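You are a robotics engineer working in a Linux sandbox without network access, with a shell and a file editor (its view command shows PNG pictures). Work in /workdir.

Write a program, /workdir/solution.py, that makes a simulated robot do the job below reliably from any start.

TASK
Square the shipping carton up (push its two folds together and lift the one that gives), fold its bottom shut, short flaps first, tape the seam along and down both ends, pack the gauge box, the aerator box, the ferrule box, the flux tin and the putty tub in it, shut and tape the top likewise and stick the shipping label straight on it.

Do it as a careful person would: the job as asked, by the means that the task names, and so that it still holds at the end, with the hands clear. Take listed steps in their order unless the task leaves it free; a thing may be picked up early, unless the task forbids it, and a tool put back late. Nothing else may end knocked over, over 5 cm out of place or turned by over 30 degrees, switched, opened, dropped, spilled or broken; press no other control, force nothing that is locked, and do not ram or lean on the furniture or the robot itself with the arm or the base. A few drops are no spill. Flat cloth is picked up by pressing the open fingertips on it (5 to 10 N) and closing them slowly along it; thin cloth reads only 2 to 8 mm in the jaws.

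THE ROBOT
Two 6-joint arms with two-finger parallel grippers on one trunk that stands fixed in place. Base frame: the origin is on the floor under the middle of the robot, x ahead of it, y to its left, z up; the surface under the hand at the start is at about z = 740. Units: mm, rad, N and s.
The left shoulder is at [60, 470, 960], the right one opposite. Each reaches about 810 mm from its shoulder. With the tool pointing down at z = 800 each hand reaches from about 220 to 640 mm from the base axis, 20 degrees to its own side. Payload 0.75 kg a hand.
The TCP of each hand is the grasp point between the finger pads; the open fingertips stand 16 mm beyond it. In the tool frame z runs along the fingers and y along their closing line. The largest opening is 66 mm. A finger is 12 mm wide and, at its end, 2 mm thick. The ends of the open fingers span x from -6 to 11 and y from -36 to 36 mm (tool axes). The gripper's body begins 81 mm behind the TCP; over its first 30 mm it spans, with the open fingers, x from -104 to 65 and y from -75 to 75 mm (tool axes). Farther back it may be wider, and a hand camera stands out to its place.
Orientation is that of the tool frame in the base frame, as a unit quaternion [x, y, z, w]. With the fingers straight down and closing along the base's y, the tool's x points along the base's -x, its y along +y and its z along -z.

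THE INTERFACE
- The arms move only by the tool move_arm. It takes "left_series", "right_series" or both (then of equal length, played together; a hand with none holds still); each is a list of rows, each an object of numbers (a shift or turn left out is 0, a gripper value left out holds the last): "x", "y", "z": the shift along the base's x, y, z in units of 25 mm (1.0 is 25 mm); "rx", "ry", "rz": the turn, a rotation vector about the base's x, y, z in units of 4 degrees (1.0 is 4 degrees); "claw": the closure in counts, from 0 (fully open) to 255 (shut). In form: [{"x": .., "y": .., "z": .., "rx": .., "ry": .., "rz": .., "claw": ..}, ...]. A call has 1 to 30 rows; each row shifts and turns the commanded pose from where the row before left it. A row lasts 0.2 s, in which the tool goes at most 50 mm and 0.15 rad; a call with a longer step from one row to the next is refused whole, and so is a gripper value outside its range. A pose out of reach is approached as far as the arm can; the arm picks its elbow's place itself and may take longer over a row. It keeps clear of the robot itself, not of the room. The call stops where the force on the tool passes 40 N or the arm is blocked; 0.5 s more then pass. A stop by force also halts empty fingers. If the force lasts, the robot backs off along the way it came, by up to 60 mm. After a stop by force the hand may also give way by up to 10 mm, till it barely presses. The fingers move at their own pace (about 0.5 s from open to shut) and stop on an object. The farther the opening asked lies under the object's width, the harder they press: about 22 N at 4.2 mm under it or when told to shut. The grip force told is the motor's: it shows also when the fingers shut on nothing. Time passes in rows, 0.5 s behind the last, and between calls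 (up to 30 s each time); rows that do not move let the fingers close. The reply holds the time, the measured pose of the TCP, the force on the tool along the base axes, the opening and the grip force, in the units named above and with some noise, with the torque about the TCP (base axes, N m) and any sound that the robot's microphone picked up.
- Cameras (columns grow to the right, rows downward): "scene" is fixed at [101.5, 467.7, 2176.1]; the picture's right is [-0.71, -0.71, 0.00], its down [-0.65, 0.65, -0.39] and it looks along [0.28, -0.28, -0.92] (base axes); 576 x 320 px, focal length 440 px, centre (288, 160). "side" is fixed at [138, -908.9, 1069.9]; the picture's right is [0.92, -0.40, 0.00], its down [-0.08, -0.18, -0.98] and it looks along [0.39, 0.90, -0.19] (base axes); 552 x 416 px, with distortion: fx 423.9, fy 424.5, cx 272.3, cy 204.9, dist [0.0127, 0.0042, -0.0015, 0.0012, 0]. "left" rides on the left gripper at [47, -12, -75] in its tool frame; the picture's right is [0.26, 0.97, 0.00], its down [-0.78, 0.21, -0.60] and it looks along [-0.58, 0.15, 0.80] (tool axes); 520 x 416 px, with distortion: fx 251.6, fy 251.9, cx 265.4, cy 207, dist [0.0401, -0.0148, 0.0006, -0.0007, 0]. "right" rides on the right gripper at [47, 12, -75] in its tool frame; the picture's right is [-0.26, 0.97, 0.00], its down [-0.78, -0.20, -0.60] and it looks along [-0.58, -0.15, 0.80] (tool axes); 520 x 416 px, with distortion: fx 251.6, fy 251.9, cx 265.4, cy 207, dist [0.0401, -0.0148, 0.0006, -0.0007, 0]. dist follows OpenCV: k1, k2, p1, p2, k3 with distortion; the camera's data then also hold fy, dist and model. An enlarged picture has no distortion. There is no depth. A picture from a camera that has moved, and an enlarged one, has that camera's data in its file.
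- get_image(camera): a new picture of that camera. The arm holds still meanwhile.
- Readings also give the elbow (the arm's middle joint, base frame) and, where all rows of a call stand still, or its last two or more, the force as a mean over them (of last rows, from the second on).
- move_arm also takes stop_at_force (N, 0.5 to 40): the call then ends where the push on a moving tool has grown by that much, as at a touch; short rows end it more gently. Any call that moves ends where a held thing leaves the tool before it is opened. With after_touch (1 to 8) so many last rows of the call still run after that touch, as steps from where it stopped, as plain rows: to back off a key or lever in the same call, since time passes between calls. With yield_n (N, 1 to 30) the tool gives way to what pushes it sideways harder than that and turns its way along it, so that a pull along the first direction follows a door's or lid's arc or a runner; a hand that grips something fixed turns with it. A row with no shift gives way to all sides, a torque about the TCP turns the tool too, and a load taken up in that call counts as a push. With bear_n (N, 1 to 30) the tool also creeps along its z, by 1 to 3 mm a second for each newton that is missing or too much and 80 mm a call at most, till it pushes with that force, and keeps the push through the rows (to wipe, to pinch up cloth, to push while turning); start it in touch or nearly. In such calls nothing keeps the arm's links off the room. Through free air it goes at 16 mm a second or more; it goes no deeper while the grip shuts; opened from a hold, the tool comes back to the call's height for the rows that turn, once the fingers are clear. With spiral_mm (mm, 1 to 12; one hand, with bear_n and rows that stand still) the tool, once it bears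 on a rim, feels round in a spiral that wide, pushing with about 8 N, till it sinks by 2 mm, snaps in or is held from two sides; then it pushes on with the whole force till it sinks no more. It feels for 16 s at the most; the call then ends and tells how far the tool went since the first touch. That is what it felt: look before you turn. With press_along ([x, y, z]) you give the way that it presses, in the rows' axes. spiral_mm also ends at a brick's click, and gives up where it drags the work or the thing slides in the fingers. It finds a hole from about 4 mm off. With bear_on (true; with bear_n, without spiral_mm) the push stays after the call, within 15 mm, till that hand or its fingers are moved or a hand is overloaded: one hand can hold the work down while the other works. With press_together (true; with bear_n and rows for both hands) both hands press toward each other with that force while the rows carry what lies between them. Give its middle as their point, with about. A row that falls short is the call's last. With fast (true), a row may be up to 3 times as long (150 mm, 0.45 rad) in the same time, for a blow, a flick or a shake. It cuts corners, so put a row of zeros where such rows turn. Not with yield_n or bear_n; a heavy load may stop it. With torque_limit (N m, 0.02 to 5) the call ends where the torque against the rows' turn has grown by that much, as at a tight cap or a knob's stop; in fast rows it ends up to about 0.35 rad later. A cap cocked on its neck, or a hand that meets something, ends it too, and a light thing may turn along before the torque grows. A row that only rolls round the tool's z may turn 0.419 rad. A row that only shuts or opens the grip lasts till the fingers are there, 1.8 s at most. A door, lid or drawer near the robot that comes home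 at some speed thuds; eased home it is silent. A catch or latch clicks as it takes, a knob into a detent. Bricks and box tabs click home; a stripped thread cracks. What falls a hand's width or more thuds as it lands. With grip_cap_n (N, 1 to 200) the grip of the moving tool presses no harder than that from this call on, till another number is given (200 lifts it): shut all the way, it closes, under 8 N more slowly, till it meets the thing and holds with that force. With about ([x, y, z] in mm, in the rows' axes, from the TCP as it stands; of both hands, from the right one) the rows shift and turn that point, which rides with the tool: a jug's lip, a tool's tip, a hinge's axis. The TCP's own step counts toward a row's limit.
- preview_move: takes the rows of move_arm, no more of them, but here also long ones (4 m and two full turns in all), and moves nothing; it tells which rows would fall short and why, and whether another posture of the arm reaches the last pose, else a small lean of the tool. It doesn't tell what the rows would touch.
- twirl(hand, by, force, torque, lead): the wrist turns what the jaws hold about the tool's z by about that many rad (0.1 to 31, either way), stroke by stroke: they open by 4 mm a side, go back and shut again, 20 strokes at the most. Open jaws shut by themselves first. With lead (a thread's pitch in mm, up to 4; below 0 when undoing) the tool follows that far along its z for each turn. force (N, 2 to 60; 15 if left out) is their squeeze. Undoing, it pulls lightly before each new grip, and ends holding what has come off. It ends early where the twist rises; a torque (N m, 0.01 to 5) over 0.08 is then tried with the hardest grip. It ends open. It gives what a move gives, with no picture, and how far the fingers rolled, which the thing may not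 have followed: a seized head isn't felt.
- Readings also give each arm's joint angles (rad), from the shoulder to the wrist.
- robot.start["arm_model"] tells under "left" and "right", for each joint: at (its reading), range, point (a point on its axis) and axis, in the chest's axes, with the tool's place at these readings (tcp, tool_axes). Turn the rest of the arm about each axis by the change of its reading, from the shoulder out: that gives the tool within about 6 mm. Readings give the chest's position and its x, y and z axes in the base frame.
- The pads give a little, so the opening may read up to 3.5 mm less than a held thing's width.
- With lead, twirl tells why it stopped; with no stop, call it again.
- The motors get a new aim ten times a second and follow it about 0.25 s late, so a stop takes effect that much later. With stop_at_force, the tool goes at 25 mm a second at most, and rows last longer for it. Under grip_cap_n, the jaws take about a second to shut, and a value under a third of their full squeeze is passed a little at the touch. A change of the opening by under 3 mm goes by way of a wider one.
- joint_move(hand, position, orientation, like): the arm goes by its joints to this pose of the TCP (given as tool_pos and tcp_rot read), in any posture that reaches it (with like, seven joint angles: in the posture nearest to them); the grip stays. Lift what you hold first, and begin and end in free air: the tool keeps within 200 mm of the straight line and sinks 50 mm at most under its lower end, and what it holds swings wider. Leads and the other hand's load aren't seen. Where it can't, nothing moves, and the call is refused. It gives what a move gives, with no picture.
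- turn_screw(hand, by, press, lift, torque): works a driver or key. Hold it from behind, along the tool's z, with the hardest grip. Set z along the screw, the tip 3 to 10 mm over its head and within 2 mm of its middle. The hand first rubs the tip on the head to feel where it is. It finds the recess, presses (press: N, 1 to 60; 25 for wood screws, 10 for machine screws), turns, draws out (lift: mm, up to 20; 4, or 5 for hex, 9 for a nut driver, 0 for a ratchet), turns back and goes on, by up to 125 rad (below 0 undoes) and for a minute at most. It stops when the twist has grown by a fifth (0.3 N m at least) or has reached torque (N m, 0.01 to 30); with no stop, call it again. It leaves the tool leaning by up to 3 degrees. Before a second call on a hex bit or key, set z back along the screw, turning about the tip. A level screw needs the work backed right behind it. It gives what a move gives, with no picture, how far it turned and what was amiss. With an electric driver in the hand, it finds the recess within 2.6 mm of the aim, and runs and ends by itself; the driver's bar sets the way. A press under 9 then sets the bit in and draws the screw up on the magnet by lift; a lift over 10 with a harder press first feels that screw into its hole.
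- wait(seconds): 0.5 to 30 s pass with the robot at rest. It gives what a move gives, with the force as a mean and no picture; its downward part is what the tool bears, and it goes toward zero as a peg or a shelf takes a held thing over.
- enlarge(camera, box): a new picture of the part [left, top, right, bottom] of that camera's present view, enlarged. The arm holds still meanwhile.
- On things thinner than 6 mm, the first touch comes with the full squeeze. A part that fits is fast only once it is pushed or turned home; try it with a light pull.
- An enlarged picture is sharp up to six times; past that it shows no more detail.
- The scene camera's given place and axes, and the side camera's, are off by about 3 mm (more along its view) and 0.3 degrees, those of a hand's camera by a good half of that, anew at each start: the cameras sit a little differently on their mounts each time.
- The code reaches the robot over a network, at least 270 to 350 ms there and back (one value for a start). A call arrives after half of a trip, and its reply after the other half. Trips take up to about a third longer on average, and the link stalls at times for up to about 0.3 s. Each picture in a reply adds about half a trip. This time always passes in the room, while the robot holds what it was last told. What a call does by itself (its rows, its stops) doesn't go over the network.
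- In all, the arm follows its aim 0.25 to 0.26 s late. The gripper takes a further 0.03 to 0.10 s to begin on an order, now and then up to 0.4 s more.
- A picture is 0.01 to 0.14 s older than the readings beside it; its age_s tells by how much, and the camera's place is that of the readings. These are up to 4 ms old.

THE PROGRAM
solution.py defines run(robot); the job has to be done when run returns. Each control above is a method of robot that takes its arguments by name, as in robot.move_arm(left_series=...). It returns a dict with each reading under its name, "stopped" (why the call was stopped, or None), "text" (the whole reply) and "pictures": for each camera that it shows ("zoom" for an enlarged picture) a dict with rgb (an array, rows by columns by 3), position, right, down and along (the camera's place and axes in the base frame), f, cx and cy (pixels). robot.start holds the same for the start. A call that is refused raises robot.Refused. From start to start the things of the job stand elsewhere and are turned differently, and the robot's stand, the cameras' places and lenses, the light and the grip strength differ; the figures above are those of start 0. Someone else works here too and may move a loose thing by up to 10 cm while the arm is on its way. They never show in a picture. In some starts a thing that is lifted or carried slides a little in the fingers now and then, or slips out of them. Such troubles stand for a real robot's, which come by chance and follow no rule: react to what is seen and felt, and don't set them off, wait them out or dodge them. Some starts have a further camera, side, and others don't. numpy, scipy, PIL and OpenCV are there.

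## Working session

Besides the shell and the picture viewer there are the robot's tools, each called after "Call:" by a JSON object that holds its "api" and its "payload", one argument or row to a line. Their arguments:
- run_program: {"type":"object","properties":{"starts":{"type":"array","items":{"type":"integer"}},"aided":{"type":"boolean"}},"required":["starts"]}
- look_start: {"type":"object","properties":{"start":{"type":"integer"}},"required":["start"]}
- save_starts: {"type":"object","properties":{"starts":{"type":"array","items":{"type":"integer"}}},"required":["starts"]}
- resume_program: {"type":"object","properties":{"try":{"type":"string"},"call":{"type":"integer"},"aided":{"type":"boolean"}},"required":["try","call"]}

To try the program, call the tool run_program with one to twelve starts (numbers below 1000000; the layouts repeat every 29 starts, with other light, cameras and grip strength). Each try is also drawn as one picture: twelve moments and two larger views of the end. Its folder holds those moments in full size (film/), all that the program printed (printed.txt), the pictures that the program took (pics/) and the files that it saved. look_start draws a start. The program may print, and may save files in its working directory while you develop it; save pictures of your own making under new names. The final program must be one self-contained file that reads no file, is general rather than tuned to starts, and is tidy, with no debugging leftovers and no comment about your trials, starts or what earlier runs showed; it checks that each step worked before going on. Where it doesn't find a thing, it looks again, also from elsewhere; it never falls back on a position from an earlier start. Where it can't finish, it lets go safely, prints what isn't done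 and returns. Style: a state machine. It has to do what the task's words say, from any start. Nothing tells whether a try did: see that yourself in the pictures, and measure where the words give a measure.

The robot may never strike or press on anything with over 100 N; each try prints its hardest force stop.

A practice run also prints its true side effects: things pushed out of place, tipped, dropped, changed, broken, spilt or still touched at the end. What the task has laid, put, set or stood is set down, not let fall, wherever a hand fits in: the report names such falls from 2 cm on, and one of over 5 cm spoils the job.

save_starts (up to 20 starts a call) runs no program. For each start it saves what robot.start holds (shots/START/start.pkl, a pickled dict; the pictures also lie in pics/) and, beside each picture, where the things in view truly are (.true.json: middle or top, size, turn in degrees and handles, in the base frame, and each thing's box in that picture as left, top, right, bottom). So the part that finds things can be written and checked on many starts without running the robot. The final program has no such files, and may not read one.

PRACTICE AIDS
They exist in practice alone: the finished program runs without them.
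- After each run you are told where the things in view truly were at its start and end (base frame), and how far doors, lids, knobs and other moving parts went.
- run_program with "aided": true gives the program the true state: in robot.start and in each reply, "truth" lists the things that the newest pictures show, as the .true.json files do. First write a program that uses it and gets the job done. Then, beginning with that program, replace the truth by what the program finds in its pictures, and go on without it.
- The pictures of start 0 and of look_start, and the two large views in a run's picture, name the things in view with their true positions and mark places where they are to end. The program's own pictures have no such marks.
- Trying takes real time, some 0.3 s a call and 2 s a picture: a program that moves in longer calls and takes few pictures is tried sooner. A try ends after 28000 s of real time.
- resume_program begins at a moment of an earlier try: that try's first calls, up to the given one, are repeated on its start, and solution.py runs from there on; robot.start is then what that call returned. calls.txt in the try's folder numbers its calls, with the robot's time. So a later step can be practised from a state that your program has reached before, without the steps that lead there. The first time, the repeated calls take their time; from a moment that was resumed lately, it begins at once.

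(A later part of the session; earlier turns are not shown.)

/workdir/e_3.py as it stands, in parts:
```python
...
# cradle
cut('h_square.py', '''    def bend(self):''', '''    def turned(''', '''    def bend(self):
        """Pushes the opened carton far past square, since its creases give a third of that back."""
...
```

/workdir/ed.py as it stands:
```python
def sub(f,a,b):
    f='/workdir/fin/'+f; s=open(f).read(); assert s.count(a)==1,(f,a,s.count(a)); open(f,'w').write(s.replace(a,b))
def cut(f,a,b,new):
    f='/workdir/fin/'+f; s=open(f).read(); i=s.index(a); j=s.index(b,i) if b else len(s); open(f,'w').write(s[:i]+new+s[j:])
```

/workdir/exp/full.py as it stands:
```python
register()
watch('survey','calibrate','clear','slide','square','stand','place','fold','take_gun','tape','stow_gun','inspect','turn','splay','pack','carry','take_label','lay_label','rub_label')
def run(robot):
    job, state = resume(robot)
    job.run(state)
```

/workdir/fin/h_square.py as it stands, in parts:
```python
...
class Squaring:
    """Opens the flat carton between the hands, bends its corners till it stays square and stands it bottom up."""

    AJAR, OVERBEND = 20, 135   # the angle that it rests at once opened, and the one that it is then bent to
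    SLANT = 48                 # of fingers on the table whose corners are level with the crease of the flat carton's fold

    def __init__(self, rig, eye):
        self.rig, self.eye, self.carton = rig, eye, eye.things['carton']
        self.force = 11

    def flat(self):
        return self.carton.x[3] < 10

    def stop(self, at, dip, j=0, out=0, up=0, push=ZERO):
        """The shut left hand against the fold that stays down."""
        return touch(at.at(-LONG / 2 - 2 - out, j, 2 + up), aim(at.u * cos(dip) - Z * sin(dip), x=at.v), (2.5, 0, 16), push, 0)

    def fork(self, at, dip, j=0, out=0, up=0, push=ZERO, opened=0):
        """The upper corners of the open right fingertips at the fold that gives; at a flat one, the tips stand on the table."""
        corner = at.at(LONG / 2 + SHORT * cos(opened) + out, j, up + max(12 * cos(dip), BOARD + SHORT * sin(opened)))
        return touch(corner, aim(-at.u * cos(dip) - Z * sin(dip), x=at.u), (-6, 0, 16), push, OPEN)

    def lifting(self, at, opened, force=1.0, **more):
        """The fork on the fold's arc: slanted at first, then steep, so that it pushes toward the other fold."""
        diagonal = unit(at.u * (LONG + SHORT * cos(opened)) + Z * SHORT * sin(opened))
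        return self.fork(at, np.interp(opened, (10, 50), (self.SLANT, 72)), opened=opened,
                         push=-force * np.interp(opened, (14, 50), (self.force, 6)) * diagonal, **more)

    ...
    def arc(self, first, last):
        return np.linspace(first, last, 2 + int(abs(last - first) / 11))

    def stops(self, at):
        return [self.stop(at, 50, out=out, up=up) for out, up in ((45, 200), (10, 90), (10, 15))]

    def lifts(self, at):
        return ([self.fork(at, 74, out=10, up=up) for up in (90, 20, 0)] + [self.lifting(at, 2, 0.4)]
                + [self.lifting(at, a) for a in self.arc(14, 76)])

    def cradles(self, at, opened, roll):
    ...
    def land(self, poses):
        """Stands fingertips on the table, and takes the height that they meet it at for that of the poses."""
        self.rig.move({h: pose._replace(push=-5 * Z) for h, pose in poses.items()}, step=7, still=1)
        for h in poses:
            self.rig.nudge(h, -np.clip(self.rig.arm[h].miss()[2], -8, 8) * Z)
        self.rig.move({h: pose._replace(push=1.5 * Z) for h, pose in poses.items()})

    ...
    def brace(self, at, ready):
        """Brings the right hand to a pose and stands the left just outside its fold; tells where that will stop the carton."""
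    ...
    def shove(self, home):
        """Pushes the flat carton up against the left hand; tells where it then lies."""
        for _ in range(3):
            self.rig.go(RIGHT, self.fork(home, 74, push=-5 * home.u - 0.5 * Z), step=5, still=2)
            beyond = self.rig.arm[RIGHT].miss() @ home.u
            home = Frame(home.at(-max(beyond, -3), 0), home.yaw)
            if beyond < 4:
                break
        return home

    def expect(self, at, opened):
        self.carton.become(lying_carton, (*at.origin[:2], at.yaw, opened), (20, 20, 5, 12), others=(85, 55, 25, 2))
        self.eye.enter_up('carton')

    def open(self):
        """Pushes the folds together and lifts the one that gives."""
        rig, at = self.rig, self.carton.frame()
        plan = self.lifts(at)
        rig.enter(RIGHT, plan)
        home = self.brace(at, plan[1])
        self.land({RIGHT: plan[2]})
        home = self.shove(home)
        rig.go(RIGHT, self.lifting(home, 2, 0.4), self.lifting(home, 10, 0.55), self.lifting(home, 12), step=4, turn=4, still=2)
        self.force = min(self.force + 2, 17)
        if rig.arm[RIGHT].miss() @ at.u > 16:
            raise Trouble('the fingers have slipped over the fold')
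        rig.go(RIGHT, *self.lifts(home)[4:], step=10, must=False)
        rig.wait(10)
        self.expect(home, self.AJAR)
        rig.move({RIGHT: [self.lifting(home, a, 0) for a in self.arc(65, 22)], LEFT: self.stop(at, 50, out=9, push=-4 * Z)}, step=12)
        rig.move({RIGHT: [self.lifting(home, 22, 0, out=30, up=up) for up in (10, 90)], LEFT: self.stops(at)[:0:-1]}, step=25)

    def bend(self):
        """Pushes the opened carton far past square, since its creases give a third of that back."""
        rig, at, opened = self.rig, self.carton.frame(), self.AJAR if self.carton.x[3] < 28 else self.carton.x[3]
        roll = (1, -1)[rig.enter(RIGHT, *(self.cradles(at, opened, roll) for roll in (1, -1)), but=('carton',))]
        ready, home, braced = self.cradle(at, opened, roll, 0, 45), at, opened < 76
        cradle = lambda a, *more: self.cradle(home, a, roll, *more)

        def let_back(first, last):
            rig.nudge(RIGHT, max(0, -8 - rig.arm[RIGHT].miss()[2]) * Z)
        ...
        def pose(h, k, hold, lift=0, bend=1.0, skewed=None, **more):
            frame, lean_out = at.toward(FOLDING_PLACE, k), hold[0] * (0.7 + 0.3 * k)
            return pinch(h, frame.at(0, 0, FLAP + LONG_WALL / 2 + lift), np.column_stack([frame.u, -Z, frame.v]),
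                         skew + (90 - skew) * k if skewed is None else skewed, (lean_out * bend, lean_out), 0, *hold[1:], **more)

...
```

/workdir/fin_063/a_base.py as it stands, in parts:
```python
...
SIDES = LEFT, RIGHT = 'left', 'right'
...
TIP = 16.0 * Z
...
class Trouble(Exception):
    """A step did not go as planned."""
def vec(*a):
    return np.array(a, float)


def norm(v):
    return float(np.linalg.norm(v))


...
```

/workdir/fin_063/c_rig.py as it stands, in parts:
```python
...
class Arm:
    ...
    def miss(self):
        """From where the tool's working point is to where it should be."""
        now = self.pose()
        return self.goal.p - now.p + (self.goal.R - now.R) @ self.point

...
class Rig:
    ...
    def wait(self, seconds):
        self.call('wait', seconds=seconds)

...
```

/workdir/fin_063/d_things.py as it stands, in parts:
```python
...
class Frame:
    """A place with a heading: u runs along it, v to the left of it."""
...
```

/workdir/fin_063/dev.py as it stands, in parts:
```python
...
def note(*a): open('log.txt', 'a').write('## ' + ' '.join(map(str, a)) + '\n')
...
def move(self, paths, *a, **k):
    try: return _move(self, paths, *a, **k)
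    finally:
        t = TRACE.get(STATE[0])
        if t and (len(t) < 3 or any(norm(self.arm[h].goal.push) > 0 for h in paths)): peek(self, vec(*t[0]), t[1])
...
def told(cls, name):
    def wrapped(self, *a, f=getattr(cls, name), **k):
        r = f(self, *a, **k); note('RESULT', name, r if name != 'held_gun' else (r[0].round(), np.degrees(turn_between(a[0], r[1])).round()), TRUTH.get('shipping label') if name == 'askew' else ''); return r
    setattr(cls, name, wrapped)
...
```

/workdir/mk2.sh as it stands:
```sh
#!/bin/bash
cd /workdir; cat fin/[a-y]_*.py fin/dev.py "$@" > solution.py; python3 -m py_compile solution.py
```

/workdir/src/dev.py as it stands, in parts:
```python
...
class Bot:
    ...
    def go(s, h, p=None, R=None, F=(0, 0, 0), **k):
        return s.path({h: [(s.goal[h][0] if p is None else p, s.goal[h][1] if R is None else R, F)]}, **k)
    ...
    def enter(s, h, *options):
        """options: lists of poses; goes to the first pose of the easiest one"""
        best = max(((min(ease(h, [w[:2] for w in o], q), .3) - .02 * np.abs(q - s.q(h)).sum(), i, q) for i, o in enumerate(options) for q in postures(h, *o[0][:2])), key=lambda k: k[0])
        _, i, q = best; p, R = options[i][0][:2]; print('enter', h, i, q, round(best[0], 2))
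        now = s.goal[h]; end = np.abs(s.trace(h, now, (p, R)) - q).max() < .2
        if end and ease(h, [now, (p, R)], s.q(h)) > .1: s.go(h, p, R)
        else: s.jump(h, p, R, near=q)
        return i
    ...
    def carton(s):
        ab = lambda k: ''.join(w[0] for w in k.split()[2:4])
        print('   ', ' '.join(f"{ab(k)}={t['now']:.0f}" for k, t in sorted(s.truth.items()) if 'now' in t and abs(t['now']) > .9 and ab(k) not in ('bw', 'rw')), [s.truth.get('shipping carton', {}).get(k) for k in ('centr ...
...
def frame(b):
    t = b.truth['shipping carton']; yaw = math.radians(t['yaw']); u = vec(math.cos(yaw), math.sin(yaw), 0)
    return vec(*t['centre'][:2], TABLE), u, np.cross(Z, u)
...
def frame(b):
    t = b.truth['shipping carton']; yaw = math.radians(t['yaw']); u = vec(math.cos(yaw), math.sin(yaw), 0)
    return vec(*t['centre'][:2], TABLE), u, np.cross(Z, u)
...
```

```bash
cd /workdir && python3 - <<'E'
from ed import *
f='h_square.py'
sub(f, """    SLANT = 48                 # of fingers on the table whose corners are level with the crease of the flat carton's fold
""", "")
sub(f, """        self.force = 11
""", """        self.slant = 61   # of fingers on the table whose corners are level with the crease of the flat carton's fold
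""")
sub(f, """np.interp(opened, (10, 50), (self.SLANT, 72)), opened=opened,
                         push=-force * np.interp(opened, (14, 50), (self.force, 6)) * diagonal, **more)""",
"""np.interp(opened, (25, 50), (self.slant, 72)), opened=opened,
                         push=-force * np.interp(opened, (14, 50), (13, 6)) * diagonal, **more)""")
sub(f, """        return ([self.fork(at, 74, out=10, up=up) for up in (90, 20, 0)] + [self.lifting(at, 2, 0.4)]
                + [self.lifting(at, a) for a in self.arc(14, 76)])
""", """        return [self.fork(at, 74, out=10, up=up) for up in (90, 20, 0)] + [self.lifting(at, a) for a in self.arc(0, 76)]
""")
sub(f, """            home = Frame(home.at(-max(beyond, -3), 0), home.yaw)
""", """            home = Frame(home.at(-max(beyond, -8), 0), home.yaw)
""")
cut(f, "    def open(self):", "    def bend(self):", '''    def span(self):
        """How far apart the fingertips at the two folds are."""
        left, right = (self.rig.arm[h].pose() for h in SIDES)
        return norm(right.p + right.R @ vec(-6, 0, 16) - left.p - left.R @ TIP)

    def catch(self, home):
        """Lifts the fold under pressure. Only a push right on the crease opens the carton: tells whether this one did."""
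        rig, flat = self.rig, self.span()
        pressing = lambda force, up: self.fork(home, self.slant, up=up, push=-force * home.u)
        rig.go(RIGHT, self.fork(home, 74, out=6), self.fork(home, self.slant, out=5, push=-2 * Z), step=6, turn=5, still=1)
        rig.go(RIGHT, pressing(6, 0), step=4, still=1, must=False)
        rig.go(RIGHT, pressing(6, 8), pressing(7, 14), pressing(8, 25), step=2.5, must=False)
        rig.go(RIGHT, pressing(14, 25), step=5, still=2, must=False)
        if self.span() < flat - 9:   # the corners were too high, and have slipped over the fold
            back, change = [pressing(0, 38), self.fork(home, 74, out=12, up=28)], 4
        else:
            rig.go(RIGHT, self.lifting(home, 20), self.lifting(home, 35), step=8, still=2, must=False)
            if self.span() < flat - 9:
                return True
            back, change = [pressing(6, 60), pressing(4, 25), pressing(2, 4)], -6
        rig.go(RIGHT, *back, self.fork(home, 74, out=10, up=3), self.fork(home, 74, out=10), step=8)
        self.slant = self.slant + change if 44 < self.slant + change < 68 else 59
        return False

    def open(self):
        """Pushes the folds together and lifts the one that gives."""
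        rig, at = self.rig, self.carton.frame()
        plan = self.lifts(at)
        rig.enter(RIGHT, plan)
        home = self.brace(at, plan[1])
        self.land({RIGHT: plan[2]})
        for _ in range(4):
            home = self.shove(home)
            braced = rig.arm[LEFT].miss()
            if self.catch(home):
                break
        else:
            raise Trouble('the carton does not open')
        home = Frame(home.at((braced - rig.arm[LEFT].miss()) @ at.u, 0), at.yaw)
        rig.go(RIGHT, *(self.lifting(home, a) for a in self.arc(44, 76)), step=10, must=False)
        rig.wait(10)
        self.expect(home, self.AJAR)
        rig.move({RIGHT: [self.lifting(home, a, 0) for a in self.arc(65, 22)], LEFT: self.stop(at, 50, out=9, push=-4 * Z)}, step=12)
        rig.move({RIGHT: [self.lifting(home, 22, 0, out=30, up=up) for up in (10, 90)], LEFT: self.stops(at)[:0:-1]}, step=25)

''')
E
cat >> fin/dev.py <<'E'
_span = Squaring.span
def span(self):
    r = _span(self); note('SPAN', round(r, 1), self.slant); return r
Squaring.span = span
told(Squaring, 'catch')
E
./sm.sh 067 'TROUBLE|slide|clear' 200 | grep -v '^$' | cut -c1-220 | head -90
```

```text
#### /workdir/runs/067_start104/log.txt
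70: calibrate > clear 06:13 [479 82 -95 2] lw=2 [[480 83 742] -94 0]
93: clear > slide 06:14 [479 82 -95 2] lw=2 [[480 83 742] -94 0]
107: slide > slide 06:15 [480 80 -104 3] lw=2 [[481 76 742] -104 0]
111: slide > square 06:15 [480 75 -104 3] lw=2 [[481 76 742] -104 0]
#### /workdir/runs/067_start105/log.txt
72: calibrate > clear 06:13 [463 11 -96 3] lw=2 [[465 8 742] -96 0]
111: clear > slide 06:15 [463 11 -96 3] lw=2 [[465 8 742] -96 0]
126: slide > slide 06:16 [480 -40 -97 3] lw=2 [[465 8 742] -96 0]
130: slide > square 06:16 [482 -42 -97 3] lw=2 [[465 8 742] -96 0]
#### /workdir/runs/067_start107/log.txt
77: calibrate > clear 06:13 [452 -75 -82 2] lw=2 [[454 -73 742] -82 0]
136: clear > slide 06:16 [452 -75 -82 2] lw=2 [[454 -73 742] -82 0]
151: slide > slide 06:17 [480 -10 -97 2] lw=2 [[478 -8 742] -96 0]
155: slide > square 06:17 [475 -9 -96 2] lw=2 [[478 -8 742] -96 0]
#### /workdir/runs/067_start111/log.txt
76: calibrate > clear 06:15 [477 -120 -90 3] lw=2 [[475 -115 742] -90 0]
104: TROUBLE clear a move was cut short: stopped in row 5 (left hand): the held thing left the tool; the commanded pose is now the lw=2 [[475 -115 742] -90 0]
165: clear > slide 06:19 [477 -120 -90 3] lw=2 [[475 -115 742] -90 0]
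181: slide > slide 06:20 [435 -40 -90 3] lw=2 [[434 -34 742] -89 0]
185: slide > square 06:20 [436 -39 -89 3] lw=2 [[434 -34 742] -89 0]
#### /workdir/runs/067_start112/log.txt
78: calibrate > clear 06:15 [441 -9 -92 2] lw=2 [[449 -13 742] -91 0]
113: clear > slide 06:17 [441 -9 -92 2] lw=2 [[449 -13 742] -91 0]
128: slide > slide 06:17 [480 20 -90 2] lw=2 [[470 20 742] -86 0]
141: slide > slide 06:18 [480 20 -90 2] lw=2 [[484 18 742] -88 0]
145: slide > square 06:18 [477 22 -89 2] lw=2 [[484 18 742] -88 0]
#### /workdir/runs/067_start113/log.txt
79: calibrate > clear 06:14 [443 17 -84 2] lw=2 [[443 22 742] -84 0]
113: TROUBLE clear the fingers missed the putty tub lw=2 [[443 22 742] -84 0]
140: clear > slide 06:17 [443 17 -84 3] lw=2 [[443 22 742] -84 0]
143: slide > square 06:17 [443 17 -84 3] lw=2 [[443 22 742] -84 0]
157: TROUBLE square a move was cut short: stopped in row 3 (left hand): the force on the tool passed its limit at 44 N (the readings lw=2 [[443 22 742] -84 0]
#### /workdir/runs/067_start85/log.txt
72: calibrate > clear 06:13 [477 85 -90 2] lw=2 [[475 85 742] -90 0]
126: clear > slide 06:16 [477 85 -90 3] lw=2 [[475 85 742] -90 0]
139: slide > slide 06:17 [480 20 -104 3] lw=2 [[478 17 742] -104 0]
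143: slide > square 06:17 [480 17 -103 3] lw=2 [[478 17 742] -104 0]
#### /workdir/runs/067_start86/log.txt
76: calibrate > clear 06:15 [446 68 -83 2] lw=2 [[448 68 742] -83 0]
99: clear > slide 06:16 [446 68 -83 3] lw=2 [[448 68 742] -83 0]
116: slide > slide 06:17 [480 80 -104 3] lw=2 [[481 78 742] -104 0]
122: slide > square 06:18 [480 77 -104 3] lw=2 [[481 78 742] -104 0]
#### /workdir/runs/067_start89/log.txt
74: calibrate > clear 06:14 [430 -115 -66 3] lw=2 [[432 -112 742] -66 0]
108: clear > slide 06:16 [430 -115 -66 3] lw=2 [[432 -112 742] -66 0]
122: slide > slide 06:17 [480 -40 -90 3] lw=2 [[480 -41 742] -90 0]
126: slide > square 06:17 [478 -44 -90 4] lw=2 [[480 -41 742] -90 0]
#### /workdir/runs/067_start90/log.txt
70: calibrate > clear 06:14 [452 61 -104 3] lw=2 [[452 61 742] -105 0]
112: clear > slide 06:16 [452 61 -104 3] lw=2 [[452 61 742] -105 0]
115: slide > square 06:16 [452 61 -104 3] lw=2 [[452 61 742] -105 0]
#### /workdir/runs/067_start93/log.txt
70: calibrate > clear 06:14 [419 91 -90 2] lw=2 [[425 85 742] -90 0]
98: clear > slide 06:15 [419 91 -90 2] lw=2 [[425 85 742] -90 0]
112: slide > slide 06:16 [420 110 -90 2] lw=2 [[426 98 742] -89 0]
116: slide > square 06:16 [420 104 -89 2] lw=2 [[426 98 742] -89 0]
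#### /workdir/runs/067_start94/log.txt
71: calibrate > clear 06:15 [484 37 -90 3] lw=2 [[475 35 742] -90 0]
114: clear > slide 06:17 [484 37 -90 3] lw=2 [[475 35 742] -90 0]
130: slide > slide 06:18 [480 50 -90 3] lw=2 [[473 45 742] -90 0]
134: slide > square 06:18 [482 47 -90 3] lw=2 [[473 45 742] -90 0]
```

```bash
cd /workdir && ./mk2.sh exp/full.py && sed -n 1,60p dry2.py && timeout 200 python3 dry2.py 27 | grep -v JUMP | tail -30
```

```text
"""Kinematic dry run of the job on a layout: python3 dry2.py start [-v]"""
from vl import *
import types,traceback
def dry(S,verbose=False):
    st=pickle.load(open(f'shots/{S}/start.pkl','rb')); T=truth(S); LOG={}; now=['']
    class Rob:
        start=st; Refused=KeyError; t=0; n=0
        def __init__(s): s.r=dict(st,stopped=None,text=''); s.pose={h:Pose(np.array(st[h+'_tool_pos']),Rotation.from_quat(st[h+'_tcp_rot']).as_matrix()) for h in SIDES}; s.q={h:np.array(st[h+'_joint angles'])[[0,1,3,4,5,6]] for h in SIDES}
        def put(s,h,pose,q=None):
            s.pose[h]=pose; q=posture_near(h,pose,s.q[h] if q is None else q); sw=np.abs(q-s.q[h]).max(); s.q[h]=q
            s.r[h+'_tool_pos']=pose.p; s.r[h+'_tcp_rot']=Rotation.from_matrix(pose.R).as_quat(); s.r[h+'_joint angles']=np.insert(q,2,0)
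            L=LOG.setdefault(now[0],{}); upd=lambda k,v:L.__setitem__(k,min(L.get(k,999),v))
            upd('lim'+h[0],min((q-Q_MIN).min(),(Q_MAX-q).min(),q[2]-.35)); upd('swing'+h[0],.6-sw); a=job.rig.arm[h]; b=arm_balls(h,q,a.gap,a.held)
            upd('arms',clearance(b,[],arm_balls(OTHER[h],s.q[OTHER[h]],job.rig.arm[OTHER[h]].gap,job.rig.arm[OTHER[h]].held)))
            for n,boxes in job.rig.room.items():
                if n not in('lane','carton') and not(n in ITEMS and now[0] in('clear','pack')): upd(h[0]+':'+n[:5],clearance(b[6:] if n in('table','gun','label') else b,boxes))
        def move_arm(s,**k):
            s.n+=1; s.t+=.9
            for i in range(len(next(iter(k.values())))):
                s.t+=.2
                for h in SIDES:
                    if h+'_series' in k:
                        w=k[h+'_series'][i]; s.put(h,Pose(s.pose[h].p+25*vec(*[w.get(a,0) for a in 'xyz']),spin(np.radians([4*w.get('r'+a,0) for a in 'xyz']))@s.pose[h].R))
            return dict(s.r)
        def joint_move(s,hand,position,orientation,like): print('JUMP',now[0]); s.put(hand,Pose(np.array(position),Rotation.from_quat(orientation).as_matrix()),np.array(like)[[0,1,3,4,5,6]]); return dict(s.r)
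        def wait(s,seconds): s.t+=seconds; return dict(s.r)
    Arm.command=lambda self,pose:(setattr(self,'q',posture_near(self.side,pose,self.q)),Pose(pose.p,pose.R))[1]
    rob=Rob(); job=Job(rob); eye=job.eye; Rig.holds=lambda *a:True; Rig.nudge=lambda *a:None
    P=Picture(st['pictures']['scene']); P.develop(*eye.table[SCENE]); sb=eye.things['signboard']; sb.x=eye.match(P,sb,250,sb.turns).x
    for n,t in eye.things.items():
        k=T.get({'carton':'shipping carton','label':'shipping label'}.get(n,n))
        if k: t.x[:3]=*k['centre'][:2],wrap(k['yaw']+90,180) if n=='label' else k['yaw']
        elif n=='gun':
            f=eye.match(P,t,200,[10]); t.x[:]=f.x if f else {1:(405,-574,10),14:(405,-524,10)}.get(S,(405,-524,10))
        elif n in ITEMS: print('no',n)
        t.found=True; eye.enter_up(n)
    eye.calibrate=lambda h:None; eye.confirm=lambda:None
    eye.look=lambda *a:None; eye.spot=lambda n,*a:(eye.enter_up(n),True)[1]; eye.adjust=lambda *a:None
    def held(axes,grip): R=axes@rot(Y,12); return R@(ROLLER-grip+vec(8,0,0)),R
    eye.held_gun=held; job.taping.covered=lambda *a:np.ones(20); job.taping.has_gun=lambda:job.taping.in_hand is not None; _g=eye.glance; eye.glance=lambda n,c,r,*a:(False if n=='label' and r==20 else _g(n,c,r,*a)); eye.look=lambda *a:1; moved=[]; _f=job.packing.fetch; job.packing.fetch=lambda n:(_f(n),moved.append(n[:2]+str(job.packing.place(n).origin[:2].round().astype(int).tolist())))
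    state='survey'; seq=[]; out=[]; _t=job.rig.travel
    def travel(h,q,gap=None):
        if q[4]<0: out.append('neg'+h[0]+now[0])
        _t(h,q,gap)
    job.rig.travel=travel
    try:
        for _ in range(70):
            now[0]=state+('2' if job.rim==RIM_ON_BOTTOM and state in('fold','tape','inspect') else '')
            if state=='square' and job.carton.x[3]<8: out.append('site%s'%job.carton.x[:3].round().astype(int).tolist())
            seq.append(state[:6]+str(int(rob.t))); state=getattr(job,state)()
            if not state: break
    except Trouble as e: out.append(f'TROUBLE {now[0]}: {e}')
    except Exception: traceback.print_exc()
    out=[o for o in out if o not in("neglsquare","negrturn","negrcarry")]; LOG={s:{k:v for k,v in L.items() if not(k[:3]=="swi" and abs(v+.1)<.01) and not(s=="take_label" and k=="r:label")} for s,L in LOG.items()}
    bad=[f"{s}({' '.join(f'{k}={v:.2f}' if k[:3] in('lim','swi') else f'{k}={v:.0f}' for k,v in L.items() if v<(0 if k[:3] in('lim','swi') else 3) and not(k[2:]=='table' and s in('clear','take_gun','stow_gun','pack')))})" for s,L in LOG.items()]
    print(S,f't{rob.t:.0f}',*moved,*out,'|',*[b for b in bad if '()' not in b],flush=True)
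    if '-v' in sys.argv: print(*seq)
    return job
if __name__=='__main__':
    for S in sys.argv[1:]: S.isdigit() and dry(int(S))
27 t1238 ae[340, 527] ga[340, 431] fe[340, 335] site[480, 50, -97] | square(limr=-0.00) fold(arms=3) take_gun(r:gun=3) fold2(arms=3)
```

```bash
cd /workdir && cp -r fin fin_068
```

```text
(no output)
```

Call:
{"api": "run_program", "payload": {
  "starts": [114,115,122,133,134,136,140,141,142,118,119,123],
  "aided": true
}}

```text
start 114: the program ran to its end; ended at 1714 s after 695 calls; force stops 0; side effects: none; picture: runs/068_start114/film.png
truly, at the start (base frame, mm): shipping carton middle [475.0, 85.0, 742.0], turned -90.0 degrees; gauge box middle [636.0, 384.0, 758.0], turned -100.0 degrees; shipping carton inside top [430.0, 85.0, 828.0], turned -90.0 degrees; aerator box middle [502.0, 259.0, 755.0], turned 129.0 degrees; ferrule box middle [669.0, 204.0, 754.0], turned 46.0 degrees; flux tin middle [530.0, 353.0, 752.0], turned -136.0 degrees; putty tub middle [423.0, 497.0, 759.0], turned 37.0 degrees; shipping label middle [695.0, -275.0, 815.0], turned -90.0 degrees; shipping carton back bottom flap middle [381.0, -85.0, 752.0], turned to 0.0 degrees (shut 90.0, open 0.0); shipping carton front bottom flap middle [381.0, 85.0, 742.0], turned to 0.0 degrees (shut 90.0, open 0.0); shipping carton back wall middle [475.0, -85.0, 752.0], turned to 178.0 degrees (shut 90.0, open 0.0); shipping carton left bottom flap middle [385.0, 120.0, 749.0], turned to 0.0 degrees (shut 90.0, open 0.0); shipping carton left wall middle [475.0, 120.0, 749.0], turned to 2.0 degrees (shut 90.0, open 0.0); shipping carton back top flap middle [569.0, -85.0, 752.0], turned to 0.0 degrees (shut 90.0, open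 0.0); shipping carton front top flap middle [569.0, 85.0, 742.0], turned to 0.0 degrees (shut 90.0, open 0.0); shipping carton left top flap middle [565.0, 120.0, 749.0], turned to 0.0 degrees (shut 90.0, open 0.0)
truly, at the end (base frame, mm): shipping carton middle [356.0, -179.0, 792.0], turned 152.0 degrees; gauge box middle [375.0, -50.0, 765.0], turned -118.0 degrees; shipping carton inside top [397.0, -102.0, 748.0], turned 152.0 degrees; aerator box middle [438.0, -78.0, 761.0], turned 63.0 degrees; ferrule box middle [404.0, -140.0, 760.0], turned 64.0 degrees; flux tin middle [374.0, -53.0, 795.0], turned -105.0 degrees; putty tub middle [340.0, -120.0, 766.0], turned -111.0 degrees; shipping label middle [378.0, -137.0, 845.0], turned -118.0 degrees; shipping carton front top flap middle [376.0, -140.0, 843.0], turned to 90.2 degrees (shut 90.0, open 0.0); red tape gun middle [495.0, -385.0, 769.0], turned 18.0 degrees; shipping carton right top flap middle [325.0, -62.0, 839.0], turned to 89.9 degrees (shut 90.0, open 0.0); shipping carton left top flap middle [463.0, -139.0, 835.0], turned to 95.3 degrees (shut 90.0, open 0.0); shipping carton front bottom flap middle [376.0, -140.0, 742.0], turned to 90.0 degrees (shut 90.0, open 0.0); shipping carton right wall middle [287.0, -43.0, 792.0], turned to 87.8 degrees (shut 90.0, open 0.0); shipping carton back top flap middle [412.0, -61.0, 843.0], turned to 90.1 degrees (shut 90.0, open 0.0); shipping carton left wall middle [502.0, -158.0, 792.0], turned to 87.8 degrees (shut 90.0, open 0.0)
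truly, parts that move: shipping carton back bottom flap turns from 90 (shut) to 0 (open) degrees: 0 at the start, -2.2 to 90.5 on the way, 90 at the end; shipping carton front bottom flap turns from 90 (shut) to 0 (open) degrees: 0 at the start, -1.5 to 90.4 on the way, 90 at the end; shipping carton back wall turns from 90 (shut) to 0 (open) degrees: 178 at the start, 45 to 178 on the way, 92.2 at the end; shipping carton left bottom flap turns from 90 (shut) to 0 (open) degrees: 0 at the start, -16.7 to 165.2 on the way, 89.7 at the end; shipping carton left wall turns from 90 (shut) to 0 (open) degrees: 2 at the start, 2 to 135 on the way, 87.8 at the end; shipping carton back top flap turns from 90 (shut) to 0 (open) degrees: 0 at the start, -102.4 to 90.3 on the way, 90.1 at the end; shipping carton front top flap turns from 90 (shut) to 0 (open) degrees: 0 at the start, -103.1 to 90.4 on the way, 90.2 at the end; shipping carton left top flap turns from 90 (shut) to 0 (open) degrees: 0 at the start, -0.2 to 157.8 on the way, 95.3 at the end

start 115: the program ran to its end; ended at 1738 s after 713 calls; force stops 0; side effects: none; picture: runs/068_start115/film.png
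truly, at the start (base frame, mm): shipping carton middle [448.0, 68.0, 742.0], turned -83.0 degrees; gauge box middle [402.0, 351.0, 758.0], turned 15.0 degrees; shipping carton inside top [403.0, 63.0, 828.0], turned -83.0 degrees; aerator box middle [570.0, 260.0, 755.0], turned 76.0 degrees; ferrule box middle [585.0, 484.0, 754.0], turned 163.0 degrees; flux tin middle [614.0, 121.0, 752.0], turned 121.0 degrees; putty tub middle [282.0, 434.0, 759.0], turned -155.0 degrees; shipping label middle [674.0, -283.0, 815.0], turned -72.0 degrees; shipping carton back bottom flap middle [376.0, -112.0, 752.0], turned to 0.0 degrees (shut 90.0, open 0.0); shipping carton right bottom flap middle [385.0, -147.0, 745.0], turned to -0.0 degrees (shut 90.0, open 0.0); shipping carton back wall middle [469.0, -100.0, 752.0], turned to 178.0 degrees (shut 90.0, open 0.0); shipping carton front bottom flap middle [354.0, 56.0, 742.0], turned to 0.0 degrees (shut 90.0, open 0.0); shipping carton right wall middle [474.0, -135.0, 745.0], turned to 2.0 degrees (shut 90.0, open 0.0); shipping carton left bottom flap middle [354.0, 92.0, 749.0], turned to 0.0 degrees (shut 90.0, open 0.0); shipping carton left wall middle [443.0, 103.0, 749.0], turned to 2.0 degrees (shut 90.0, open 0.0); shipping carton back top flap middle [562.0, -88.0, 752.0], turned to 0.0 degrees (shut 90.0, open 0.0)
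truly, at the end (base frame, mm): shipping carton middle [354.0, -179.0, 792.0], turned 152.0 degrees; gauge box middle [372.0, -53.0, 765.0], turned 62.0 degrees; aerator box middle [436.0, -79.0, 761.0], turned 63.0 degrees; ferrule box middle [402.0, -143.0, 760.0], turned -116.0 degrees; shipping label middle [377.0, -123.0, 845.0], turned -123.0 degrees; red tape gun middle [440.0, -384.0, 769.0], turned 18.0 degrees; shipping carton front top flap middle [374.0, -141.0, 843.0], turned to 90.2 degrees (shut 90.0, open 0.0); shipping carton right top flap middle [323.0, -63.0, 839.0], turned to 89.9 degrees (shut 90.0, open 0.0); shipping carton left top flap middle [461.0, -139.0, 836.0], turned to 94.5 degrees (shut 90.0, open 0.0); shipping carton right wall middle [285.0, -44.0, 792.0], turned to 88.1 degrees (shut 90.0, open 0.0); shipping carton back top flap middle [410.0, -61.0, 843.0], turned to 90.2 degrees (shut 90.0, open 0.0); shipping carton left wall middle [500.0, -158.0, 792.0], turned to 88.1 degrees (shut 90.0, open 0.0)
truly, parts that move: shipping carton back bottom flap turns from 90 (shut) to 0 (open) degrees: 0 at the start, -1.5 to 90.5 on the way, 90 at the end; shipping carton right bottom flap turns from 90 (shut) to 0 (open) degrees: -0 at the start, -14.4 to 157.8 on the way, 89.7 at the end; shipping carton back wall turns from 90 (shut) to 0 (open) degrees: 178 at the start, 45 to 178 on the way, 91.9 at the end; shipping carton front bottom flap turns from 90 (shut) to 0 (open) degrees: 0 at the start, -0.8 to 90.4 on the way, 90 at the end; shipping carton right wall turns from 90 (shut) to 0 (open) degrees: 2 at the start, 2 to 135 on the way, 88.1 at the end; shipping carton left bottom flap turns from 90 (shut) to 0 (open) degrees: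 0 at the start, -17.8 to 151.7 on the way, 89.7 at the end; shipping carton left wall turns from 90 (shut) to 0 (open) degrees: 2 at the start, 2 to 135 on the way, 88.1 at the end; shipping carton back top flap turns from 90 (shut) to 0 (open) degrees: 0 at the start, -104.1 to 90.3 on the way, 90.2 at the end
lay_label: the carton is no longer where it was

start 122: the program ran to its end; ended at 423 s after 256 calls; force stops 0; side effects: none; picture: runs/068_start122/film.png
truly, at the start (base frame, mm): shipping carton middle [425.0, 85.0, 742.0], turned -90.0 degrees; gauge box middle [303.0, 319.0, 758.0], turned -156.0 degrees; shipping carton inside top [380.0, 85.0, 828.0], turned -90.0 degrees; aerator box middle [304.0, 497.0, 755.0], turned 56.0 degrees; ferrule box middle [638.0, 124.0, 754.0], turned -123.0 degrees; flux tin middle [430.0, 446.0, 752.0], turned 71.0 degrees; putty tub middle [513.0, 296.0, 759.0], turned 10.0 degrees; shipping label middle [645.0, -275.0, 815.0], turned -90.0 degrees; shipping carton back bottom flap middle [331.0, -85.0, 752.0], turned to 0.0 degrees (shut 90.0, open 0.0); shipping carton back wall middle [425.0, -85.0, 752.0], turned to 178.0 degrees (shut 90.0, open 0.0); shipping carton front bottom flap middle [331.0, 85.0, 742.0], turned to 0.0 degrees (shut 90.0, open 0.0); shipping carton left bottom flap middle [335.0, 120.0, 749.0], turned to 0.0 degrees (shut 90.0, open 0.0); shipping carton left wall middle [425.0, 120.0, 749.0], turned to 2.0 degrees (shut 90.0, open 0.0); shipping carton back top flap middle [519.0, -85.0, 752.0], turned to 0.0 degrees (shut 90.0, open 0.0); shipping carton front top flap middle [519.0, 85.0, 742.0], turned to 0.0 degrees (shut 90.0, open 0.0); shipping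 carton left top flap middle [515.0, 120.0, 749.0], turned to 0.0 degrees (shut 90.0, open 0.0)
truly, at the end (base frame, mm): shipping carton middle [425.0, 85.0, 742.0], turned -90.0 degrees; gauge box middle [303.0, 319.0, 758.0], turned -156.0 degrees; shipping carton inside top [380.0, 85.0, 828.0], turned -90.0 degrees; aerator box middle [304.0, 497.0, 755.0], turned 56.0 degrees; ferrule box middle [673.0, 100.0, 754.0], turned -124.0 degrees; flux tin middle [430.0, 446.0, 752.0], turned 71.0 degrees; putty tub middle [513.0, 296.0, 759.0], turned 10.0 degrees; shipping label middle [645.0, -275.0, 815.0], turned -90.0 degrees; red tape gun middle [444.0, -391.0, 769.0], turned 10.0 degrees; shipping carton left bottom flap middle [335.0, 120.0, 749.0], turned to 0.0 degrees (shut 90.0, open 0.0); shipping carton right bottom flap middle [335.0, -120.0, 745.0], turned to -0.0 degrees (shut 90.0, open 0.0); shipping carton back bottom flap middle [331.0, -85.0, 752.0], turned to 0.0 degrees (shut 90.0, open 0.0); shipping carton front bottom flap middle [331.0, 85.0, 742.0], turned to 0.0 degrees (shut 90.0, open 0.0); shipping carton left wall middle [425.0, 120.0, 749.0], turned to 2.0 degrees (shut 90.0, open 0.0); shipping carton right wall middle [425.0, -120.0, 745.0], turned to 2.0 degrees (shut 90.0, open 0.0)
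truly, parts that move: shipping carton back bottom flap turns from 90 (shut) to 0 (open) degrees: 0 at the start, 0 to 0 on the way, 0 at the end; shipping carton back wall turns from 90 (shut) to 0 (open) degrees: 178 at the start, 178 to 178 on the way, 178 at the end; shipping carton front bottom flap turns from 90 (shut) to 0 (open) degrees: 0 at the start, 0 to 0 on the way, 0 at the end; shipping carton left bottom flap turns from 90 (shut) to 0 (open) degrees: 0 at the start, 0 to 0 on the way, 0 at the end; shipping carton left wall turns from 90 (shut) to 0 (open) degrees: 2 at the start, 2 to 2 on the way, 2 at the end; shipping carton back top flap turns from 90 (shut) to 0 (open) degrees: 0 at the start, 0 to 0 on the way, 0 at the end; shipping carton front top flap turns from 90 (shut) to 0 (open) degrees: 0 at the start, 0 to 0 on the way, 0 at the end; shipping carton left top flap turns from 90 (shut) to 0 (open) degrees: 0 at the start, 0 to 0 on the way, 0 at the end
clear: the fingers missed the ferrule box
clear: no hand can get at the ferrule box
clear: no hand can get at the ferrule box
clear: no hand can get at the ferrule box
clear: no hand can get at the ferrule box
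clear: no hand can get at the ferrule box
clear: no hand can get at the ferrule box
clear: no hand can get at the ferrule box
clear: no hand can get at the ferrule box
clear: no hand can get at the ferrule box
Not done: squaring the carton up
Not done: folding its bottom
Not done: taping its bottom
Not done: packing the five items
Not done: folding its top
Not done: taping its top
Not done: sticking the label on

start 133: the program ran to its end; ended at 1769 s after 720 calls; force stops 0; side effects: none; picture: runs/068_start133/film.png
truly, at the start (base frame, mm): shipping carton middle [480.0, 83.0, 742.0], turned -94.0 degrees; gauge box middle [309.0, 357.0, 758.0], turned -93.0 degrees; shipping carton inside top [435.0, 86.0, 828.0], turned -94.0 degrees; aerator box middle [303.0, 449.0, 755.0], turned 77.0 degrees; ferrule box middle [445.0, 265.0, 754.0], turned -148.0 degrees; flux tin middle [430.0, 487.0, 752.0], turned -79.0 degrees; putty tub middle [543.0, 478.0, 759.0], turned -80.0 degrees; shipping label middle [706.0, -286.0, 815.0], turned -68.0 degrees; shipping carton back bottom flap middle [373.0, -79.0, 752.0], turned to 0.0 degrees (shut 90.0, open 0.0); shipping carton front bottom flap middle [386.0, 90.0, 742.0], turned to 0.0 degrees (shut 90.0, open 0.0); shipping carton left bottom flap middle [393.0, 125.0, 749.0], turned to 0.0 degrees (shut 90.0, open 0.0); shipping carton right bottom flap middle [374.0, -115.0, 745.0], turned to -0.0 degrees (shut 90.0, open 0.0); shipping carton back wall middle [467.0, -86.0, 752.0], turned to 178.0 degrees (shut 90.0, open 0.0); shipping carton left wall middle [482.0, 118.0, 749.0], turned to 2.0 degrees (shut 90.0, open 0.0); shipping carton back top flap middle [560.0,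 -94.0, 752.0], turned to 0.0 degrees (shut 90.0, open 0.0); shipping carton front top flap middle [573.0, 76.0, 742.0], turned to 0.0 degrees (shut 90.0, open 0.0)
truly, at the end (base frame, mm): shipping carton middle [363.0, -169.0, 792.0], turned 152.0 degrees; gauge box middle [383.0, -45.0, 765.0], turned -118.0 degrees; aerator box middle [446.0, -71.0, 761.0], turned 63.0 degrees; ferrule box middle [412.0, -135.0, 760.0], turned -117.0 degrees; flux tin middle [383.0, -43.0, 795.0], turned -47.0 degrees; putty tub middle [347.0, -111.0, 766.0], turned 132.0 degrees; shipping label middle [389.0, -134.0, 845.0], turned -117.0 degrees; red tape gun middle [439.0, -384.0, 769.0], turned 17.0 degrees; shipping carton front top flap middle [384.0, -131.0, 843.0], turned to 90.2 degrees (shut 90.0, open 0.0); shipping carton right top flap middle [333.0, -54.0, 839.0], turned to 89.9 degrees (shut 90.0, open 0.0); shipping carton left top flap middle [472.0, -129.0, 836.0], turned to 94.6 degrees (shut 90.0, open 0.0); shipping carton front bottom flap middle [384.0, -131.0, 742.0], turned to 90.0 degrees (shut 90.0, open 0.0); shipping carton right wall middle [295.0, -35.0, 792.0], turned to 89.0 degrees (shut 90.0, open 0.0); shipping carton back top flap middle [422.0, -53.0, 843.0], turned to 90.2 degrees (shut 90.0, open 0.0); shipping carton left wall middle [511.0, -149.0, 792.0], turned to 89.0 degrees (shut 90.0, open 0.0)
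truly, parts that move: shipping carton back bottom flap turns from 90 (shut) to 0 (open) degrees: 0 at the start, -23.1 to 90.5 on the way, 90 at the end; shipping carton front bottom flap turns from 90 (shut) to 0 (open) degrees: 0 at the start, -38.2 to 90.5 on the way, 90 at the end; shipping carton left bottom flap turns from 90 (shut) to 0 (open) degrees: 0 at the start, -18.2 to 154.7 on the way, 89.7 at the end; shipping carton right bottom flap turns from 90 (shut) to 0 (open) degrees: -0 at the start, -13.9 to 160 on the way, 89.8 at the end; shipping carton back wall turns from 90 (shut) to 0 (open) degrees: 178 at the start, 45 to 178 on the way, 91 at the end; shipping carton left wall turns from 90 (shut) to 0 (open) degrees: 2 at the start, 2 to 135 on the way, 89 at the end; shipping carton back top flap turns from 90 (shut) to 0 (open) degrees: 0 at the start, -101.3 to 90.4 on the way, 90.2 at the end; shipping carton front top flap turns from 90 (shut) to 0 (open) degrees: 0 at the start, -102.1 to 90.5 on the way, 90.2 at the end
pack: the fingers missed the ferrule box

start 134: the program ran to its end; ended at 1620 s after 892 calls; force stops 1, the hardest at 40 N; side effects: none; picture: runs/068_start134/film.png
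truly, at the start (base frame, mm): shipping carton middle [465.0, 8.0, 742.0], turned -96.0 degrees; gauge box middle [347.0, 232.0, 758.0], turned -14.0 degrees; shipping carton inside top [420.0, 13.0, 828.0], turned -96.0 degrees; aerator box middle [398.0, 384.0, 755.0], turned -115.0 degrees; ferrule box middle [450.0, 286.0, 754.0], turned 101.0 degrees; flux tin middle [625.0, 279.0, 752.0], turned -6.0 degrees; putty tub middle [608.0, 358.0, 759.0], turned -124.0 degrees; shipping label middle [695.0, -375.0, 815.0], turned -90.0 degrees; shipping carton back bottom flap middle [353.0, -151.0, 752.0], turned to 0.0 degrees (shut 90.0, open 0.0); shipping carton right bottom flap middle [353.0, -186.0, 745.0], turned to -0.0 degrees (shut 90.0, open 0.0); shipping carton front bottom flap middle [371.0, 18.0, 742.0], turned to 0.0 degrees (shut 90.0, open 0.0); shipping carton left bottom flap middle [379.0, 53.0, 749.0], turned to 0.0 degrees (shut 90.0, open 0.0); shipping carton left wall middle [468.0, 43.0, 749.0], turned to 2.0 degrees (shut 90.0, open 0.0); shipping carton back wall middle [446.0, -161.0, 752.0], turned to 178.0 degrees (shut 90.0, open 0.0); shipping carton left top flap middle [558.0, 33.0, 749.0], turned to 0.0 degrees (shut 90.0, open 0.0); shipping carton front top flap middle [558.0, -2.0, 742.0], turned to 0.0 degrees (shut 90.0, open 0.0)
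truly, at the end (base frame, mm): shipping carton middle [395.0, -31.0, 792.0], turned -179.0 degrees; gauge box middle [350.0, 89.0, 765.0], turned -90.0 degrees; shipping carton inside top [394.0, 56.0, 748.0], turned -179.0 degrees; aerator box middle [420.0, 96.0, 762.0], turned -89.0 degrees; ferrule box middle [346.0, 309.0, 754.0], turned 90.0 degrees; flux tin middle [435.0, 304.0, 752.0], turned 84.0 degrees; putty tub middle [608.0, 358.0, 759.0], turned -124.0 degrees; shipping label middle [695.0, -375.0, 815.0], turned -90.0 degrees; shipping carton back top flap middle [386.0, 179.0, 866.0], turned to -57.1 degrees (shut 90.0, open 0.0); shipping carton right top flap middle [269.0, 54.0, 882.0], turned to -0.0 degrees (shut 90.0, open 0.0); shipping carton back wall middle [387.0, 142.0, 792.0], turned to 92.3 degrees (shut 90.0, open 0.0); red tape gun middle [499.0, -490.0, 769.0], turned 11.0 degrees; shipping carton right wall middle [269.0, 54.0, 792.0], turned to 87.7 degrees (shut 90.0, open 0.0); shipping carton front top flap middle [396.0, -69.0, 865.0], turned to -60.0 degrees (shut 90.0, open 0.0); shipping carton back bottom flap middle [387.0, 99.0, 742.0], turned to 90.1 degrees (shut 90.0, open 0.0); shipping carton right bottom flap middle [312.0, 56.0, 746.0], turned to 89.9 degrees (shut 90.0, open 0.0)
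truly, parts that move: shipping carton back bottom flap turns from 90 (shut) to 0 (open) degrees: 0 at the start, -2.1 to 90.3 on the way, 90.1 at the end; shipping carton right bottom flap turns from 90 (shut) to 0 (open) degrees: -0 at the start, -13.6 to 159.2 on the way, 89.9 at the end; shipping carton front bottom flap turns from 90 (shut) to 0 (open) degrees: 0 at the start, -1.4 to 90.4 on the way, 90.2 at the end; shipping carton left bottom flap turns from 90 (shut) to 0 (open) degrees: 0 at the start, -18.7 to 157.9 on the way, 89.9 at the end; shipping carton left wall turns from 90 (shut) to 0 (open) degrees: 2 at the start, 2 to 135 on the way, 87.7 at the end; shipping carton back wall turns from 90 (shut) to 0 (open) degrees: 178 at the start, 45 to 178 on the way, 92.3 at the end; shipping carton left top flap turns from 90 (shut) to 0 (open) degrees: 0 at the start, 0 to 0 on the way, 0 at the end; shipping carton front top flap turns from 90 (shut) to 0 (open) degrees: 0 at the start, -104.9 to 1 on the way, -60 at the end
square: the carton does not open
square: a move was cut short: stopped in row 3 (right hand): the force on the tool passed its limit at 40 N (the reading
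pack: the ferrule box does not keep its place
pack: the ferrule box does not keep its place
pack: the ferrule box does not keep its place
pack: the ferrule box does not keep its place
pack: the ferrule box does not keep its place
pack: the ferrule box does not keep its place
pack: the ferrule box does not keep its place
pack: the ferrule box does not keep its place
pack: the ferrule box does not keep its place
pack: the ferrule box does not keep its place
pack: the ferrule box does not keep its place
pack: the ferrule box does not keep its place
pack: the ferrule box does not keep its place
pack: the ferrule box does not keep its place
pack: the ferrule box does not keep its place
pack: the ferrule box does not keep its place
pack: the ferrule box does not keep its place
pack: the ferrule box does not keep its place
Not done: packing the five items
Not done: folding its top
Not done: taping its top
Not done: sticking the label on

start 136: the program ran to its end; ended at 1620 s after 669 calls; force stops 0; side effects: none; picture: runs/068_start136/film.png
truly, at the start (base frame, mm): shipping carton middle [454.0, -73.0, 742.0], turned -82.0 degrees; gauge box middle [307.0, 222.0, 758.0], turned -100.0 degrees; shipping carton inside top [410.0, -79.0, 828.0], turned -82.0 degrees; aerator box middle [510.0, 358.0, 755.0], turned 100.0 degrees; ferrule box middle [544.0, 136.0, 754.0], turned 169.0 degrees; flux tin middle [313.0, 340.0, 752.0], turned 7.0 degrees; putty tub middle [397.0, 196.0, 759.0], turned -144.0 degrees; shipping label middle [719.0, -355.0, 815.0], turned -109.0 degrees; shipping carton left bottom flap middle [361.0, -51.0, 749.0], turned to 0.0 degrees (shut 90.0, open 0.0); shipping carton front bottom flap middle [361.0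, -86.0, 742.0], turned to 0.0 degrees (shut 90.0, open 0.0); shipping carton left wall middle [450.0, -38.0, 749.0], turned to 2.0 degrees (shut 90.0, open 0.0); shipping carton back bottom flap middle [385.0, -254.0, 752.0], turned to 0.0 degrees (shut 90.0, open 0.0); shipping carton left top flap middle [539.0, -26.0, 749.0], turned to 0.0 degrees (shut 90.0, open 0.0); shipping carton front top flap middle [547.0, -60.0, 742.0], turned to 0.0 degrees (shut 90.0, open 0.0); shipping carton back wall middle [478.0, -242.0, 752.0], turned to 178.0 degrees (shut 90.0, open 0.0); shipping carton right bottom flap middle [393.0, -289.0, 745.0], turned to -0.0 degrees (shut 90.0, open 0.0)
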